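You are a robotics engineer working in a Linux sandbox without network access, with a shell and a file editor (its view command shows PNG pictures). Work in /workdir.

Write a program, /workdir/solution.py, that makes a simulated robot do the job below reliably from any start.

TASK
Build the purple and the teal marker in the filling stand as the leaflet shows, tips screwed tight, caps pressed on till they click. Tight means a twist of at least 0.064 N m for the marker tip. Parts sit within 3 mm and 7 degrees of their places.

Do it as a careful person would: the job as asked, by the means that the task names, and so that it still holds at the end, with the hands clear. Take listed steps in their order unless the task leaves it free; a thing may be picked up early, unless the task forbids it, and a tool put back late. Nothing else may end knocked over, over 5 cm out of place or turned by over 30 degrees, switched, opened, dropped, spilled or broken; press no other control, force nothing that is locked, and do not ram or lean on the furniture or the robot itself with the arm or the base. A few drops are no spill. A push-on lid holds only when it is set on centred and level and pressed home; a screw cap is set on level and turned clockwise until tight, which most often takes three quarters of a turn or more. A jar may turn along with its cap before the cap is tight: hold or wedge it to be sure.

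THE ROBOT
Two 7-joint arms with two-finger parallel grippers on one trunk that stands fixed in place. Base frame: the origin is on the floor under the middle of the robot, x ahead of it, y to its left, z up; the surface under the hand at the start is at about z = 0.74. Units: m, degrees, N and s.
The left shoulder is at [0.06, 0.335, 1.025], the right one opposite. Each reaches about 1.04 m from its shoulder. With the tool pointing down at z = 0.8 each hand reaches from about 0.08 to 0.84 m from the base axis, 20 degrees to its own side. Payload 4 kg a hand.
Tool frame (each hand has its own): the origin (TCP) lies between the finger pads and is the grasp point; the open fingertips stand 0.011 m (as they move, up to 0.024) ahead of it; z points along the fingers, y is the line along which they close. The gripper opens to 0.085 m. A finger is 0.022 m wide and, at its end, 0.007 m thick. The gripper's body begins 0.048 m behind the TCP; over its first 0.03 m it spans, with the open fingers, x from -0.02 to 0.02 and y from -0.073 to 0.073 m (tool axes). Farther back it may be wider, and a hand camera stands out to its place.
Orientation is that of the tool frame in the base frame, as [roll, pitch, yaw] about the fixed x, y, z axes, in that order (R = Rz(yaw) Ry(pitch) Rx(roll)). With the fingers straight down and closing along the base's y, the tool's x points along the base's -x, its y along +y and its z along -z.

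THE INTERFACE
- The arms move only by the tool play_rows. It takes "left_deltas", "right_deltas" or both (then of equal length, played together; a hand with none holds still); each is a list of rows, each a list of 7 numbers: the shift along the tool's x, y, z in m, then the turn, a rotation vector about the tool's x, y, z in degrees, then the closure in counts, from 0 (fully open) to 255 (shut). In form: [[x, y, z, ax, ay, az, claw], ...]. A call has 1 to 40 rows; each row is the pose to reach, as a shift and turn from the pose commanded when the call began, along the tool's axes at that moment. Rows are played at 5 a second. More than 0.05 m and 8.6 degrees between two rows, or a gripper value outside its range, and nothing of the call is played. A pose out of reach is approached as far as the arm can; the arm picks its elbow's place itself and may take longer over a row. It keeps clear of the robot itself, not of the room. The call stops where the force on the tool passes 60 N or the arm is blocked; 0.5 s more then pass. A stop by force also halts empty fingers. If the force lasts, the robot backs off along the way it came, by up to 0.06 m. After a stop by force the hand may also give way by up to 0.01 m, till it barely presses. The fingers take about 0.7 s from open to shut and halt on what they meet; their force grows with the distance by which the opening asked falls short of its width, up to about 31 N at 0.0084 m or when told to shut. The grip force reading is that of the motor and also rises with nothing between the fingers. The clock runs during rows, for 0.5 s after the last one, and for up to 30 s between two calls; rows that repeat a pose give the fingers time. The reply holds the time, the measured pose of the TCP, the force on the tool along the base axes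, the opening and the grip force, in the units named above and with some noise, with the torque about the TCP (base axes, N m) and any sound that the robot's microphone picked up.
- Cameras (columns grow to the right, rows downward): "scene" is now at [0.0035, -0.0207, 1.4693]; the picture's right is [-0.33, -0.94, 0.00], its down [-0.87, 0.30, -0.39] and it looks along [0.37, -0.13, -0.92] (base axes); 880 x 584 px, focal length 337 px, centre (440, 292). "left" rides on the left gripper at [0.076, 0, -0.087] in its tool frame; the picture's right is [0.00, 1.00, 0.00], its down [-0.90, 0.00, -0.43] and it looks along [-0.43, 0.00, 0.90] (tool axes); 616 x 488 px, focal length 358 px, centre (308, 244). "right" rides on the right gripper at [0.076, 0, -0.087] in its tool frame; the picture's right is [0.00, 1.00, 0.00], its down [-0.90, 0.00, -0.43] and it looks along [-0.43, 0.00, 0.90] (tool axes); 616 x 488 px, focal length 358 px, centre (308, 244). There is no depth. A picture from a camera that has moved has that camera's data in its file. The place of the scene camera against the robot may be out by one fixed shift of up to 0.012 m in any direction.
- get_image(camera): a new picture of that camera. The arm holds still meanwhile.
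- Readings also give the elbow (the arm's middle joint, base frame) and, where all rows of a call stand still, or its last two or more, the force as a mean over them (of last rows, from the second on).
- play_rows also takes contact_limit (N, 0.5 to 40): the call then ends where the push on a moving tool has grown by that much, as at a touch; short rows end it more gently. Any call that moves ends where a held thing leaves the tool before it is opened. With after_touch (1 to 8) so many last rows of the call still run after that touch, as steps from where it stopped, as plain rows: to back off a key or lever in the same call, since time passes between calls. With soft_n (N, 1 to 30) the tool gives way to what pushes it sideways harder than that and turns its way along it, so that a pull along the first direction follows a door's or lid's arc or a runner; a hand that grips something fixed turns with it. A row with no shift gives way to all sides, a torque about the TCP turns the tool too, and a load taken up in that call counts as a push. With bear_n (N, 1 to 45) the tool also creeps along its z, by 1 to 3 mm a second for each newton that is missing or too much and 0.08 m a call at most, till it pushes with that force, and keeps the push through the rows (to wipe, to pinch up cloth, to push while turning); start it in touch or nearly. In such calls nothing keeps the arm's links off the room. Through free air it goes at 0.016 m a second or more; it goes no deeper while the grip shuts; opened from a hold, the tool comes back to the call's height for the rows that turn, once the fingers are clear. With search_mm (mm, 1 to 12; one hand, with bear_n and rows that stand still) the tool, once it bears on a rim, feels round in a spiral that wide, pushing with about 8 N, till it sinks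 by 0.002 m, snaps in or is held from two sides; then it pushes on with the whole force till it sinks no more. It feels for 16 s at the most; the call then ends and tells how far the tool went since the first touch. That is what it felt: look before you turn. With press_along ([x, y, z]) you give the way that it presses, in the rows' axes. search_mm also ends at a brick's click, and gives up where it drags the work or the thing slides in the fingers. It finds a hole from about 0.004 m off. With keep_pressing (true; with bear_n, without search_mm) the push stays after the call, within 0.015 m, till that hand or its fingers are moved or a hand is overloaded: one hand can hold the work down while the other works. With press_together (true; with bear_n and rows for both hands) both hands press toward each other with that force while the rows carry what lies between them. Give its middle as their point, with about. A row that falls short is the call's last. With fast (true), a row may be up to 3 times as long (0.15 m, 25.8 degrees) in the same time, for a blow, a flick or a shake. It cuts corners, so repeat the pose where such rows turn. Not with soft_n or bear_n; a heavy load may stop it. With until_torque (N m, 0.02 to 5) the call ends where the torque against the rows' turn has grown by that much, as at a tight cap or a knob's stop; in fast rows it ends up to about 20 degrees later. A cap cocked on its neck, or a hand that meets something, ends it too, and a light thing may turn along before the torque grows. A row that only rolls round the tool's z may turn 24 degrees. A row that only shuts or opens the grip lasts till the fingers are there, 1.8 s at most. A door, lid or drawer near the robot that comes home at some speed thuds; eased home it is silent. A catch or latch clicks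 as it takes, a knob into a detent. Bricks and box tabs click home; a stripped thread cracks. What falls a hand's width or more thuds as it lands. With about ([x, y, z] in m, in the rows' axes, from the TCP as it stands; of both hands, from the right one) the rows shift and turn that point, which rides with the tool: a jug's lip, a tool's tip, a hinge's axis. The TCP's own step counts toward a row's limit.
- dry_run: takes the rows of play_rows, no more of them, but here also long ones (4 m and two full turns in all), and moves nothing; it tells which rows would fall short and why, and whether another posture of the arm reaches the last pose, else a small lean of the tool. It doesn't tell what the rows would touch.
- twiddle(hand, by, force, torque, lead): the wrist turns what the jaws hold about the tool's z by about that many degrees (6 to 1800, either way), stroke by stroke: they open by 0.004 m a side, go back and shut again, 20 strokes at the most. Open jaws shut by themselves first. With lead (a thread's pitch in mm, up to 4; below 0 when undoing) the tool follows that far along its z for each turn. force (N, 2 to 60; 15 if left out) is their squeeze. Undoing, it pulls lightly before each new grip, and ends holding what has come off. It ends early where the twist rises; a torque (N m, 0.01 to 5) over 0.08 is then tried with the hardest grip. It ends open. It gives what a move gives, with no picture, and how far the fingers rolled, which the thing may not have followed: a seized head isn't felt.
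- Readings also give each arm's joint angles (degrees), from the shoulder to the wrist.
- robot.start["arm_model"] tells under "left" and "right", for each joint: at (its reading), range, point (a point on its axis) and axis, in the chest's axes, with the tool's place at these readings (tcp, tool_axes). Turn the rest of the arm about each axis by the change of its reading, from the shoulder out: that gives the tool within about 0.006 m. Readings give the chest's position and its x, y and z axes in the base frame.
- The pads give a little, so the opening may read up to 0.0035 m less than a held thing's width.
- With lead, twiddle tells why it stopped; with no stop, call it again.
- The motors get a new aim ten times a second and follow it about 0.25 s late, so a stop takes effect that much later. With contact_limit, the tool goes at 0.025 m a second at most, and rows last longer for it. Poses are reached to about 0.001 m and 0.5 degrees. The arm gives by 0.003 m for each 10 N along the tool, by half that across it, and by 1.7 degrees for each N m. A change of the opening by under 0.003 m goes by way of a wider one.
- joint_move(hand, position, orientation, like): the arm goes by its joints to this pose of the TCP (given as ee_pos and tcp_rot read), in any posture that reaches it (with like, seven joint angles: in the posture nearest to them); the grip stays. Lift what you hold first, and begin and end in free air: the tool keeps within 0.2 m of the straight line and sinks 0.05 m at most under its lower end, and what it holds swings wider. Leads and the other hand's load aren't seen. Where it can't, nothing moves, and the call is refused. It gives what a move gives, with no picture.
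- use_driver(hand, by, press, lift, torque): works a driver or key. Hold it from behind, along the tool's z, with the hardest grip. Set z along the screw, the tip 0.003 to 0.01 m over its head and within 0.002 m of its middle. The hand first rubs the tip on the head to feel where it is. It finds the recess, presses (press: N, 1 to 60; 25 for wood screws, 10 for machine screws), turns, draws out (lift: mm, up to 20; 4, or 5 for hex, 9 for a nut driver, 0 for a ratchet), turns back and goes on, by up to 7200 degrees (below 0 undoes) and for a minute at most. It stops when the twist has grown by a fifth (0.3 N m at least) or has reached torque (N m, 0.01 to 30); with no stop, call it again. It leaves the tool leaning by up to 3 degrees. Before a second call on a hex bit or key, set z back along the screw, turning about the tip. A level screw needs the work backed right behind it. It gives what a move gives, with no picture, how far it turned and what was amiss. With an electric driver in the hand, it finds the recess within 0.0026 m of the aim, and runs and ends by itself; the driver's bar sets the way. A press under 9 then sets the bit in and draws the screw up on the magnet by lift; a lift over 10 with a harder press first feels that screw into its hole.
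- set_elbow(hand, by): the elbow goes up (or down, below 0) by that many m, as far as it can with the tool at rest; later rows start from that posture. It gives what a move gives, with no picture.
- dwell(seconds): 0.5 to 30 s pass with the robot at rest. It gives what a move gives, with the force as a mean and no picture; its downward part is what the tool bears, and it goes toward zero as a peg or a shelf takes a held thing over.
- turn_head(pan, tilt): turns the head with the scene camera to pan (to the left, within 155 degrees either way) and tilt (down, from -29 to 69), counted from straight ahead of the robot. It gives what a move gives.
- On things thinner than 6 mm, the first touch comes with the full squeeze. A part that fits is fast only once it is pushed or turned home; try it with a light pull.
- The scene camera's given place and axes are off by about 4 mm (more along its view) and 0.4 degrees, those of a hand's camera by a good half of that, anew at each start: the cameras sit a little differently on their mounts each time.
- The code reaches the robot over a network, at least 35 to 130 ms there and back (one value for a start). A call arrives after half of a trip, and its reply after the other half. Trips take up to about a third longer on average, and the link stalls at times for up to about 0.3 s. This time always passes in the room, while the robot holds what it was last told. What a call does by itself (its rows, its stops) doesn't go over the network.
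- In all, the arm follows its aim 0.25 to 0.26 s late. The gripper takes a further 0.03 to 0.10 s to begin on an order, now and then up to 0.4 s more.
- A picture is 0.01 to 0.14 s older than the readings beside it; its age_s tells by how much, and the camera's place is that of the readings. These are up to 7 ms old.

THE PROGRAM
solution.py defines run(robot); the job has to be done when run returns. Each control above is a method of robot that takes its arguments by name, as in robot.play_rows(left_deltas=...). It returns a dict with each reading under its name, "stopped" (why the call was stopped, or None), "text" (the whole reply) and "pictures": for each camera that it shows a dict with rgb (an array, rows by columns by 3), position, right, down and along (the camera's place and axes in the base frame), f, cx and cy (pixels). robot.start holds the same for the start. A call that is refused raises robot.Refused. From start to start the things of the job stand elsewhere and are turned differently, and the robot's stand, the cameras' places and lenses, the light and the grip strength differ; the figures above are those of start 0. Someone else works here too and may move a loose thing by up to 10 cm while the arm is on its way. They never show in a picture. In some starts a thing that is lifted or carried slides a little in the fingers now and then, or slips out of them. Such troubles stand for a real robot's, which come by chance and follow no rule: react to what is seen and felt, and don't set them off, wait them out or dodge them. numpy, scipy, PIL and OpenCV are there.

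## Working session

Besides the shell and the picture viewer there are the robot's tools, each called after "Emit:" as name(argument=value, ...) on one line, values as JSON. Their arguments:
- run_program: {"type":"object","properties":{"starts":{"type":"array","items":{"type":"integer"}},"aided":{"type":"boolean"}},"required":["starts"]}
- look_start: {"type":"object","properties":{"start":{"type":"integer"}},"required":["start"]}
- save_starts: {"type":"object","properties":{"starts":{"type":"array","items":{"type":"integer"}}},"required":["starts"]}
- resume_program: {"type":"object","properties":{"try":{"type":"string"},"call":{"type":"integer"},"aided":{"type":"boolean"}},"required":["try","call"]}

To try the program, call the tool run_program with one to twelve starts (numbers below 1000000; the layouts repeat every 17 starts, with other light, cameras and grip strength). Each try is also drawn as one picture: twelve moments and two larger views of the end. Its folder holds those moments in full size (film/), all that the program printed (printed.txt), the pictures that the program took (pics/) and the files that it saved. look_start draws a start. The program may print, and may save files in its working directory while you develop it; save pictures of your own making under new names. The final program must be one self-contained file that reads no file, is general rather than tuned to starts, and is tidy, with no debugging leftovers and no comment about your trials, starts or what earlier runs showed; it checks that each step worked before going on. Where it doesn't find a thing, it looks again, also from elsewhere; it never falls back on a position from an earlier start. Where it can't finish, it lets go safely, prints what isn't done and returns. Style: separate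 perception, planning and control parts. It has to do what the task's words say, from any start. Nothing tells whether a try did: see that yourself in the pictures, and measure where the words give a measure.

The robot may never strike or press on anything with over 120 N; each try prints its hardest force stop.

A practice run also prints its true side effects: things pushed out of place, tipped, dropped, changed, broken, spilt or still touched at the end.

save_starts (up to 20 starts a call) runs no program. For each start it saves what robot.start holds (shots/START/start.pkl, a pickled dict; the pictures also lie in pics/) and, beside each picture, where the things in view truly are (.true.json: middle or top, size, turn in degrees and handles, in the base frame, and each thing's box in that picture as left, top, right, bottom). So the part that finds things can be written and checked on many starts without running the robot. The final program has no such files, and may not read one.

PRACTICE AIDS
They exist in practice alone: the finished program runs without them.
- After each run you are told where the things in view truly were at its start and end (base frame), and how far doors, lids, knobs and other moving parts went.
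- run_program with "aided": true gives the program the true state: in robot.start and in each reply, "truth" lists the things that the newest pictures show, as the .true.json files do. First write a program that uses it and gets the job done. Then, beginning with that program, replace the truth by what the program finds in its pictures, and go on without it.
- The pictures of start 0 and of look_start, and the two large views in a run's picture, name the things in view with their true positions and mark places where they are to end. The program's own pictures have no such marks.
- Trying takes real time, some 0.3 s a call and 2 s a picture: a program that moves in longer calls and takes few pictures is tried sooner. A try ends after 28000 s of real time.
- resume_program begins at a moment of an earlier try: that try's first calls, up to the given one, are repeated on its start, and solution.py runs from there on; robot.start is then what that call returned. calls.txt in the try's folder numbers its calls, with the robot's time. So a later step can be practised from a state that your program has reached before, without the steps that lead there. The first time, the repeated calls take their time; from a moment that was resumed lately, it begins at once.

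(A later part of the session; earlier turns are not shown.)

Emit:
run_program(starts=[1020,1021,1022,1023,1024,1025,1026,1027,1028,1029,1030,1031])

```text
start 1020: the program ran to its end; ended at 745 s after 373 calls; force stops 0; side effects: none; picture: runs/038_start1020/film.png
truly, at the start (base frame, m): filling stand middle [0.428, 0.077, 0.759], turned 178.0 degrees; marker barrel middle [0.472, -0.018, 0.751], turned -82.0 degrees; ink cartridge middle [0.66, -0.006, 0.79], turned -69.0 degrees; marker barrel middle [0.54, -0.123, 0.751], turned -102.0 degrees; ink cartridge middle [0.64, 0.047, 0.79], turned -69.0 degrees; marker tip middle [0.696, -0.085, 0.767], turned -105.0 degrees; marker cap middle [0.619, -0.081, 0.756], turned -79.0 degrees; marker tip middle [0.731, 0.064, 0.767], turned 117.0 degrees; marker cap middle [0.641, -0.256, 0.756], turned 163.0 degrees; communion cup middle [0.68, 0.185, 0.759], turned -90.0 degrees; communion board middle [0.55, 0.295, 0.752], turned -90.0 degrees; cartridge block middle [0.65, 0.021, 0.754], turned -69.0 degrees; communion cup middle [0.675, 0.25, 0.759], turned -90.0 degrees; communion cup middle [0.68, 0.315, 0.759], turned -90.0 degrees; communion cup middle [0.675, 0.38, 0.759], turned -90.0 degrees; brass cross middle [0.69, 0.445, 0.792], turned -90.0 degrees
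truly, at the end (base frame, m): filling stand middle [0.428, 0.077, 0.759], turned 178.0 degrees; marker barrel middle [0.468, 0.076, 0.791], turned -3.0 degrees; marker barrel middle [0.388, 0.079, 0.791], turned 177.0 degrees; marker tip middle [0.468, 0.076, 0.852], turned -137.0 degrees; marker cap middle [0.468, 0.076, 0.869], turned -22.0 degrees; marker tip middle [0.388, 0.079, 0.852], turned 25.0 degrees; marker cap middle [0.388, 0.079, 0.869], turned 115.0 degrees; communion board middle [0.55, 0.295, 0.752], turned -90.0 degrees; flask cap middle [0.515, 0.485, 0.748], turned 90.0 degrees
Both markers are built.

start 1021: the program ran to its end; ended at 721 s after 337 calls; force stops 0; side effects: none; picture: runs/038_start1021/film.png
truly, at the start (base frame, m): filling stand middle [0.456, 0.106, 0.759], turned 5.0 degrees; marker barrel middle [0.52, -0.045, 0.751], turned -107.0 degrees; ink cartridge middle [0.652, 0.016, 0.79], turned -94.0 degrees; marker barrel middle [0.558, -0.172, 0.751], turned -127.0 degrees; ink cartridge middle [0.656, 0.072, 0.79], turned -94.0 degrees; marker tip middle [0.509, 0.013, 0.767], turned 67.0 degrees; marker cap middle [0.692, -0.092, 0.756], turned 74.0 degrees; marker tip middle [0.379, -0.078, 0.767], turned 112.0 degrees; marker cap middle [0.738, -0.05, 0.756], turned 130.0 degrees; communion board middle [0.55, 0.295, 0.752], turned -90.0 degrees; communion cup middle [0.68, 0.185, 0.759], turned -90.0 degrees; communion cup middle [0.675, 0.25, 0.759], turned -90.0 degrees; communion cup middle [0.68, 0.315, 0.759], turned -90.0 degrees; cartridge block middle [0.654, 0.044, 0.754], turned -94.0 degrees; communion cup middle [0.675, 0.38, 0.759], turned -90.0 degrees; brass cross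 middle [0.69, 0.445, 0.792], turned -90.0 degrees
truly, at the end (base frame, m): filling stand middle [0.455, 0.105, 0.759], turned 4.0 degrees; marker barrel middle [0.415, 0.102, 0.791], turned 3.0 degrees; ink cartridge middle [0.415, 0.102, 0.804], turned -125.0 degrees; marker barrel middle [0.495, 0.107, 0.791], turned 2.0 degrees; ink cartridge middle [0.495, 0.107, 0.804], turned -164.0 degrees; marker tip middle [0.415, 0.102, 0.852], turned 69.0 degrees; marker cap middle [0.415, 0.102, 0.869], turned 77.0 degrees; marker tip middle [0.495, 0.107, 0.852], turned 69.0 degrees; marker cap middle [0.495, 0.107, 0.869], turned 133.0 degrees; communion board middle [0.55, 0.295, 0.752], turned -90.0 degrees; flask cap middle [0.515, 0.485, 0.748], turned 90.0 degrees
Both markers are built.

start 1022: the program ran to its end; ended at 852 s after 427 calls; force stops 0; side effects: none; picture: runs/038_start1022/film.png
truly, at the start (base frame, m): filling stand middle [0.504, 0.04, 0.759], turned -6.0 degrees; marker barrel middle [0.526, -0.044, 0.751], turned -81.0 degrees; ink cartridge middle [0.681, 0.059, 0.79], turned -88.0 degrees; marker barrel middle [0.459, -0.121, 0.751], turned -82.0 degrees; ink cartridge middle [0.679, 0.115, 0.79], turned -88.0 degrees; marker tip middle [0.656, -0.111, 0.767], turned -176.0 degrees; marker cap middle [0.639, -0.239, 0.756], turned -171.0 degrees; marker tip middle [0.571, -0.143, 0.767], turned -4.0 degrees; marker cap middle [0.647, -0.042, 0.756], turned -36.0 degrees; communion board middle [0.55, 0.295, 0.752], turned -90.0 degrees; communion cup middle [0.675, 0.25, 0.759], turned -90.0 degrees; communion cup middle [0.68, 0.185, 0.759], turned -90.0 degrees; communion cup middle [0.68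, 0.315, 0.759], turned -90.0 degrees; communion cup middle [0.675, 0.38, 0.759], turned -90.0 degrees; cartridge block middle [0.68, 0.087, 0.754], turned -88.0 degrees; juice flask middle [0.605, 0.485, 0.779], turned -90.0 degrees
truly, at the end (base frame, m): filling stand middle [0.504, 0.04, 0.759], turned -6.0 degrees; marker barrel middle [0.464, 0.044, 0.791], turned -98.0 degrees; marker barrel middle [0.544, 0.035, 0.791], turned -7.0 degrees; marker tip middle [0.464, 0.044, 0.852], turned -154.0 degrees; marker cap middle [0.464, 0.044, 0.869], turned 137.0 degrees; marker tip middle [0.544, 0.035, 0.852], turned -57.0 degrees; marker cap middle [0.544, 0.035, 0.869], turned -88.0 degrees; communion board middle [0.55, 0.295, 0.752], turned -90.0 degrees; flask cap middle [0.515, 0.485, 0.748], turned 90.0 degrees
purple barrel: it slipped out of the fingers
Both markers are built.

start 1023: the program ran to its end; ended at 765 s after 370 calls; force stops 0; side effects: none; picture: runs/038_start1023/film.png
truly, at the start (base frame, m): filling stand middle [0.516, 0.06, 0.759], turned -58.0 degrees; marker barrel middle [0.635, -0.074, 0.751], turned -83.0 degrees; ink cartridge middle [0.686, 0.054, 0.79], turned -69.0 degrees; marker barrel middle [0.609, -0.159, 0.751], turned -123.0 degrees; ink cartridge middle [0.666, 0.106, 0.79], turned -69.0 degrees; marker tip middle [0.449, -0.096, 0.767], turned -88.0 degrees; marker cap middle [0.765, -0.093, 0.756], turned 100.0 degrees; marker tip middle [0.56, -0.067, 0.767], turned 158.0 degrees; marker cap middle [0.659, -0.251, 0.756], turned 55.0 degrees; communion board middle [0.6, 0.295, 0.752], turned -90.0 degrees; cartridge block middle [0.676, 0.08, 0.754], turned -69.0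 degrees; communion cup middle [0.73, 0.185, 0.759], turned -90.0 degrees; communion cup middle [0.725, 0.25, 0.759], turned -90.0 degrees; communion cup middle [0.73, 0.315, 0.759], turned -90.0 degrees; communion cup middle [0.725, 0.38, 0.759], turned -90.0 degrees; flask cap middle [0.565, 0.485, 0.748], turned 90.0 degrees
truly, at the end (base frame, m): filling stand middle [0.515, 0.056, 0.759], turned -59.0 degrees; marker barrel middle [0.495, 0.091, 0.791], turned -61.0 degrees; marker barrel middle [0.535, 0.022, 0.791], turned 29.0 degrees; marker tip middle [0.495, 0.091, 0.852], turned -75.0 degrees; marker cap middle [0.495, 0.091, 0.869], turned 44.0 degrees; marker tip middle [0.535, 0.022, 0.852], turned 148.0 degrees; marker cap middle [0.535, 0.022, 0.869], turned 86.0 degrees; communion board middle [0.6, 0.295, 0.752], turned -90.0 degrees; flask cap middle [0.565, 0.485, 0.748], turned 90.0 degrees
Both markers are built.

start 1024: the program ran to its end; ended at 756 s after 355 calls; force stops 0; side effects: none; picture: runs/038_start1024/film.png
truly, at the start (base frame, m): filling stand middle [0.51, 0.057, 0.759], turned -102.0 degrees; marker barrel middle [0.467, -0.067, 0.751], turned -92.0 degrees; ink cartridge middle [0.634, -0.051, 0.79], turned -93.0 degrees; marker barrel middle [0.557, -0.121, 0.751], turned -109.0 degrees; ink cartridge middle [0.637, 0.004, 0.79], turned -93.0 degrees; marker tip middle [0.674, -0.218, 0.767], turned -133.0 degrees; marker cap middle [0.365, -0.103, 0.756], turned -14.0 degrees; marker tip middle [0.546, -0.181, 0.767], turned 73.0 degrees; marker cap middle [0.714, -0.061, 0.756], turned 129.0 degrees; cartridge block middle [0.635, -0.024, 0.754], turned -93.0 degrees;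 communion board middle [0.55, 0.295, 0.752], turned -90.0 degrees; communion cup middle [0.68, 0.185, 0.759], turned -90.0 degrees; communion cup middle [0.675, 0.25, 0.759], turned -90.0 degrees; communion cup middle [0.68, 0.315, 0.759], turned -90.0 degrees; marker leaflet middle [0.869, -0.03, 0.873], turned -90.0 degrees; communion cup middle [0.675, 0.38, 0.759], turned -90.0 degrees
truly, at the end (base frame, m): filling stand middle [0.51, 0.057, 0.759], turned -102.0 degrees; marker barrel middle [0.519, 0.096, 0.791], turned -104.0 degrees; ink cartridge middle [0.519, 0.096, 0.804], turned 25.0 degrees; marker barrel middle [0.502, 0.017, 0.791], turned -14.0 degrees; ink cartridge middle [0.502, 0.018, 0.804], turned -3.0 degrees; marker tip middle [0.519, 0.096, 0.852], turned 3.0 degrees; marker cap middle [0.519, 0.096, 0.869], turned 124.0 degrees; marker tip middle [0.502, 0.017, 0.852], turned -150.0 degrees; marker cap middle [0.502, 0.017, 0.869], turned -153.0 degrees; communion board middle [0.55, 0.295, 0.752], turned -90.0 degrees; flask cap middle [0.515, 0.485, 0.748], turned 90.0 degrees
Both markers are built.

start 1025: the program ran to its end; ended at 724 s after 341 calls; force stops 0; side effects: none; picture: runs/038_start1025/film.png
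truly, at the start (base frame, m): filling stand middle [0.53, 0.051, 0.759], turned 102.0 degrees; marker barrel middle [0.532, -0.06, 0.751], turned -94.0 degrees; ink cartridge middle [0.637, -0.025, 0.79], turned -89.0 degrees; marker barrel middle [0.637, -0.146, 0.751], turned -83.0 degrees; ink cartridge middle [0.636, 0.031, 0.79], turned -89.0 degrees; marker tip middle [0.678, 0.136, 0.767], turned -54.0 degrees; marker cap middle [0.709, -0.007, 0.756], turned 38.0 degrees; marker tip middle [0.503, -0.123, 0.767], turned -35.0 degrees; marker cap middle [0.496, -0.176, 0.756], turned 10.0 degrees; communion board middle [0.55, 0.295, 0.752], turned -90.0 degrees; communion cup middle [0.675, 0.25, 0.759], turned -90.0 degrees; communion cup middle [0.68, 0.185, 0.759], turned -90.0 degrees; communion cup middle [0.68, 0.315, 0.759], turned -90.0 degrees; communion cup middle [0.675, 0.38, 0.759], turned -90.0 degrees; juice flask middle [0.605, 0.485, 0.779], turned -90.0 degrees; flask cap middle [0.515, 0.485, 0.748], turned 90.0 degrees
truly, at the end (base frame, m): filling stand middle [0.528, 0.048, 0.759], turned 100.0 degrees; marker barrel middle [0.535, 0.008, 0.791], turned 9.0 degrees; ink cartridge middle [0.534, 0.008, 0.804], turned -106.0 degrees; marker barrel middle [0.52, 0.087, 0.791], turned 9.0 degrees; ink cartridge middle [0.52, 0.087, 0.804], turned -123.0 degrees; marker tip middle [0.535, 0.008, 0.852], turned -60.0 degrees; marker cap middle [0.535, 0.008, 0.869], turned -41.0 degrees; marker tip middle [0.52, 0.087, 0.852], turned -27.0 degrees; marker cap middle [0.52, 0.087, 0.869], turned 6.0 degrees; communion board middle [0.55, 0.295, 0.752], turned -90.0 degrees; flask cap middle [0.515, 0.485, 0.748], turned 90.0 degrees
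Both markers are built.

start 1026: the program ran to its end; ended at 773 s after 375 calls; force stops 0; side effects: none; picture: runs/038_start1026/film.png
truly, at the start (base frame, m): filling stand middle [0.511, 0.05, 0.759], turned 1.0 degrees; marker barrel middle [0.586, -0.081, 0.751], turned -95.0 degrees; ink cartridge middle [0.688, 0.059, 0.79], turned -79.0 degrees; marker barrel middle [0.552, -0.028, 0.751], turned -90.0 degrees; ink cartridge middle [0.678, 0.114, 0.79], turned -79.0 degrees; marker tip middle [0.69, -0.031, 0.767], turned -174.0 degrees; marker cap middle [0.561, -0.125, 0.756], turned -9.0 degrees; marker tip middle [0.784, -0.04, 0.767], turned 2.0 degrees; marker cap middle [0.637, -0.186, 0.756], turned -40.0 degrees; communion board middle [0.6, 0.295, 0.752], turned -90.0 degrees; cartridge block middle [0.683, 0.086, 0.754], turned -79.0 degrees
truly, at the end (base frame, m): filling stand middle [0.511, 0.05, 0.759], turned 1.0 degrees; marker barrel middle [0.471, 0.049, 0.791], turned 0.0 degrees; ink cartridge middle [0.472, 0.049, 0.804], turned -44.0 degrees; marker barrel middle [0.551, 0.05, 0.791], turned 0.0 degrees; ink cartridge middle [0.552, 0.05, 0.804], turned -59.0 degrees; marker tip middle [0.471, 0.049, 0.852], turned 170.0 degrees; marker cap middle [0.471, 0.049, 0.869], turned 7.0 degrees; marker tip middle [0.551, 0.05, 0.852], turned -29.0 degrees; marker cap middle [0.551, 0.05, 0.869], turned -40.0 degrees; flask cap middle [0.565, 0.485, 0.748], turned 90.0 degrees; communion board middle [0.6, 0.295, 0.752], turned -90.0 degrees
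Both markers are built.

start 1027: the program ran to its end; ended at 759 s after 368 calls; force stops 0; side effects: none; picture: runs/038_start1027/film.png
truly, at the start (base frame, m): filling stand middle [0.567, 0.068, 0.759], turned -94.0 degrees; marker barrel middle [0.442, 0.0, 0.751], turned -56.0 degrees; ink cartridge middle [0.667, -0.007, 0.79], turned -97.0 degrees; marker barrel middle [0.502, -0.156, 0.751], turned -106.0 degrees; ink cartridge middle [0.674, 0.049, 0.79], turned -97.0 degrees; marker tip middle [0.592, -0.196, 0.767], turned -39.0 degrees; marker cap middle [0.47, 0.102, 0.756], turned 18.0 degrees; marker tip middle [0.587, -0.069, 0.767], turned -84.0 degrees; marker cap middle [0.413, -0.131, 0.756], turned -24.0 degrees; communion board middle [0.55, 0.295, 0.752], turned -90.0 degrees; communion cup middle [0.675, 0.25, 0.759], turned -90.0 degrees; communion cup middle [0.68, 0.315, 0.759], turned -90.0 degrees; communion cup middle [0.68, 0.185, 0.759], turned -90.0 degrees; communion cup middle [0.675, 0.38, 0.759], turned -90.0 degrees; flask cap middle [0.515, 0.485, 0.748], turned 90.0 degrees; juice flask middle [0.605, 0.485, 0.779], turned -90.0 degrees
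truly, at the end (base frame, m): filling stand middle [0.567, 0.068, 0.759], turned -94.0 degrees; marker barrel middle [0.57, 0.108, 0.791], turned -5.0 degrees; ink cartridge middle [0.57, 0.109, 0.804], turned -94.0 degrees; marker barrel middle [0.564, 0.029, 0.791], turned -5.0 degrees; marker tip middle [0.57, 0.108, 0.852], turned 102.0 degrees; marker cap middle [0.57, 0.108, 0.869], turned 133.0 degrees; marker tip middle [0.564, 0.029, 0.852], turned 43.0 degrees; marker cap middle [0.564, 0.029, 0.869], turned 145.0 degrees; communion board middle [0.55, 0.295, 0.752], turned -90.0 degrees; flask cap middle [0.515, 0.485, 0.748], turned 90.0 degrees
teal cap: it slipped out of the fingers
Both markers are built.

start 1028: the program ran to its end; ended at 867 s after 446 calls; force stops 0; side effects: none; picture: runs/038_start1028/film.png
truly, at the start (base frame, m): filling stand middle [0.469, 0.019, 0.759], turned -9.0 degrees; marker barrel middle [0.569, -0.089, 0.751], turned -86.0 degrees; ink cartridge middle [0.68, 0.012, 0.79], turned -88.0 degrees; marker barrel middle [0.439, -0.147, 0.751], turned -81.0 degrees; ink cartridge middle [0.678, 0.068, 0.79], turned -88.0 degrees; marker tip middle [0.587, -0.171, 0.767], turned 103.0 degrees; marker cap middle [0.552, -0.225, 0.756], turned -16.0 degrees; marker tip middle [0.614, 0.131, 0.767], turned -111.0 degrees; marker cap middle [0.608, 0.032, 0.756], turned -27.0 degrees; communion board middle [0.55, 0.295, 0.752], turned -90.0 degrees; communion cup middle [0.675, 0.25, 0.759], turned -90.0 degrees; communion cup middle [0.68, 0.185, 0.759], turned -90.0 degrees; communion cup middle [0.68, 0.315, 0.759], turned -90.0 degrees; marker leaflet middle [0.856, -0.153, 0.873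], turned -92.0 degrees; flask cap middle [0.515, 0.485, 0.748], turned 90.0 degrees; cartridge block middle [0.679, 0.04, 0.754], turned -88.0 degrees
truly, at the end (base frame, m): filling stand middle [0.469, 0.019, 0.759], turned -9.0 degrees; marker barrel middle [0.43, 0.025, 0.791], turned 170.0 degrees; marker barrel middle [0.509, 0.013, 0.791], turned 170.0 degrees; marker tip middle [0.43, 0.025, 0.852], turned 29.0 degrees; marker cap middle [0.43, 0.025, 0.869], turned -24.0 degrees; marker tip middle [0.509, 0.013, 0.852], turned -151.0 degrees; marker cap middle [0.509, 0.013, 0.869], turned -115.0 degrees; communion board middle [0.55, 0.295, 0.752], turned -90.0 degrees; flask cap middle [0.515, 0.485, 0.748], turned 90.0 degrees
purple barrel: it is not where it was
purple barrel: something has been moved
Both markers are built.

start 1029: the program ran to its end; ended at 733 s after 366 calls; force stops 0; side effects: none; picture: runs/038_start1029/film.png
truly, at the start (base frame, m): filling stand middle [0.44, 0.089, 0.759], turned -17.0 degrees; marker barrel middle [0.475, -0.012, 0.751], turned -101.0 degrees; ink cartridge middle [0.583, 0.005, 0.79], turned -82.0 degrees; marker barrel middle [0.508, -0.123, 0.751], turned -90.0 degrees; ink cartridge middle [0.575, 0.06, 0.79], turned -82.0 degrees; marker tip middle [0.573, -0.185, 0.767], turned 163.0 degrees; marker cap middle [0.699, -0.162, 0.756], turned 175.0 degrees; marker tip middle [0.645, 0.026, 0.767], turned 81.0 degrees; marker cap middle [0.617, -0.094, 0.756], turned 5.0 degrees; communion board middle [0.55, 0.295, 0.752], turned -90.0 degrees; cartridge block middle [0.579, 0.033, 0.754], turned -82.0 degrees; communion cup middle [0.68, 0.185, 0.759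], turned -90.0 degrees; communion cup middle [0.675, 0.25, 0.759], turned -90.0 degrees; communion cup middle [0.68, 0.315, 0.759], turned -90.0 degrees
truly, at the end (base frame, m): filling stand middle [0.44, 0.089, 0.759], turned -17.0 degrees; marker barrel middle [0.401, 0.101, 0.791], turned -18.0 degrees; marker barrel middle [0.478, 0.078, 0.791], turned -108.0 degrees; marker tip middle [0.401, 0.101, 0.852], turned -111.0 degrees; marker cap middle [0.401, 0.101, 0.869], turned 129.0 degrees; marker tip middle [0.478, 0.078, 0.852], turned -27.0 degrees; marker cap middle [0.478, 0.078, 0.869], turned -42.0 degrees; communion board middle [0.55, 0.295, 0.752], turned -90.0 degrees; flask cap middle [0.515, 0.485, 0.748], turned 90.0 degrees
Both markers are built.

start 1030: the program ran to its end; ended at 835 s after 422 calls; force stops 0; side effects: none; picture: runs/038_start1030/film.png
truly, at the start (base frame, m): filling stand middle [0.492, 0.05, 0.759], turned -22.0 degrees; marker barrel middle [0.51, -0.05, 0.751], turned -83.0 degrees; ink cartridge middle [0.661, 0.067, 0.79], turned -119.0 degrees; marker barrel middle [0.64, -0.141, 0.751], turned -66.0 degrees; ink cartridge middle [0.688, 0.116, 0.79], turned -119.0 degrees; marker tip middle [0.554, -0.112, 0.767], turned 46.0 degrees; marker cap middle [0.305, -0.037, 0.756], turned -105.0 degrees; marker tip middle [0.662, -0.063, 0.767], turned -129.0 degrees; marker cap middle [0.731, -0.168, 0.756], turned 119.0 degrees; communion board middle [0.55, 0.295, 0.752], turned -90.0 degrees; communion cup middle [0.68, 0.185, 0.759], turned -90.0 degrees; cartridge block middle [0.675, 0.091, 0.754], turned -119.0 degrees; communion cup middle [0.675, 0.25, 0.759],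 turned -90.0 degrees; marker leaflet middle [0.869, -0.03, 0.873], turned -90.0 degrees; communion cup middle [0.68, 0.315, 0.759], turned -90.0 degrees; communion cup middle [0.675, 0.38, 0.759], turned -90.0 degrees
truly, at the end (base frame, m): filling stand middle [0.493, 0.05, 0.759], turned -22.0 degrees; marker barrel middle [0.456, 0.065, 0.791], turned 157.0 degrees; marker barrel middle [0.53, 0.035, 0.791], turned -113.0 degrees; marker tip middle [0.456, 0.065, 0.852], turned 38.0 degrees; marker cap middle [0.456, 0.065, 0.869], turned 173.0 degrees; marker tip middle [0.53, 0.035, 0.852], turned -167.0 degrees; marker cap middle [0.53, 0.035, 0.869], turned 96.0 degrees; communion board middle [0.55, 0.295, 0.752], turned -90.0 degrees; flask cap middle [0.515, 0.485, 0.748], turned 90.0 degrees
purple barrel: something has been moved
Both markers are built.

start 1031: the program ran to its end; ended at 803 s after 412 calls; force stops 0; side effects: none; picture: runs/038_start1031/film.png
truly, at the start (base frame, m): filling stand middle [0.5, 0.058, 0.759], turned -55.0 degrees; marker barrel middle [0.705, -0.062, 0.751], turned -95.0 degrees; ink cartridge middle [0.672, 0.065, 0.79], turned -74.0 degrees; marker barrel middle [0.656, -0.015, 0.751], turned -90.0 degrees; ink cartridge middle [0.657, 0.119, 0.79], turned -74.0 degrees; marker tip middle [0.589, -0.081, 0.767], turned 102.0 degrees; marker cap middle [0.67, -0.235, 0.756], turned -98.0 degrees; marker tip middle [0.685, -0.297, 0.767], turned 135.0 degrees; marker cap middle [0.784, 0.104, 0.756], turned 48.0 degrees; communion board middle [0.6, 0.295, 0.752], turned -90.0 degrees; cartridge block middle [0.664, 0.092, 0.754], turned -74.0 degrees; communion cup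 middle [0.73, 0.185, 0.759], turned -90.0 degrees; communion cup middle [0.725, 0.25, 0.759], turned -90.0 degrees; communion cup middle [0.73, 0.315, 0.759], turned -90.0 degrees; communion cup middle [0.725, 0.38, 0.759], turned -90.0 degrees; flask cap middle [0.565, 0.485, 0.748], turned 90.0 degrees
truly, at the end (base frame, m): filling stand middle [0.5, 0.058, 0.759], turned -55.0 degrees; marker barrel middle [0.477, 0.091, 0.791], turned 35.0 degrees; marker barrel middle [0.523, 0.025, 0.791], turned -56.0 degrees; ink cartridge middle [0.524, 0.025, 0.804], turned -99.0 degrees; marker tip middle [0.477, 0.091, 0.852], turned 107.0 degrees; marker cap middle [0.477, 0.091, 0.869], turned 117.0 degrees; marker tip middle [0.523, 0.025, 0.852], turned -10.0 degrees; marker cap middle [0.523, 0.025, 0.869], turned 24.0 degrees; flask cap middle [0.565, 0.485, 0.748], turned 90.0 degrees; communion board middle [0.6, 0.295, 0.752], turned -90.0 degrees
Both markers are built.
```

```bash
cd /workdir; ls runs/038_start1020 runs/038_start1020/film; python - <<'EOF'
import cv2,glob,numpy as np
T=[]
for s in range(1020,1032):
    f=sorted(glob.glob(f'runs/038_start{s}/pics/*.png'))[-1]; im=cv2.imread(f); im=(255*(im/255)**0.7).astype(np.uint8)
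    im=cv2.resize(im,None,fx=0.7,fy=0.7,interpolation=cv2.INTER_AREA); cv2.putText(im,str(s),(5,20),0,0.7,(0,255,255),2); T.append(im)
cv2.imwrite('work/a.png',np.vstack([np.hstack(T[i:i+4]) for i in range(0,12,4)]))
EOF
```

```text
runs/038_start1020:
calls.txt
film
film.png
pics
printed.txt
solution.py

runs/038_start1020/film:
00_0s.png
01_25s.png
02_57s.png
03_91s.png
04_117s.png
05_148s.png
06_199s.png
07_249s.png
08_310s.png
09_441s.png
10_629s.png
11_745s.png
```

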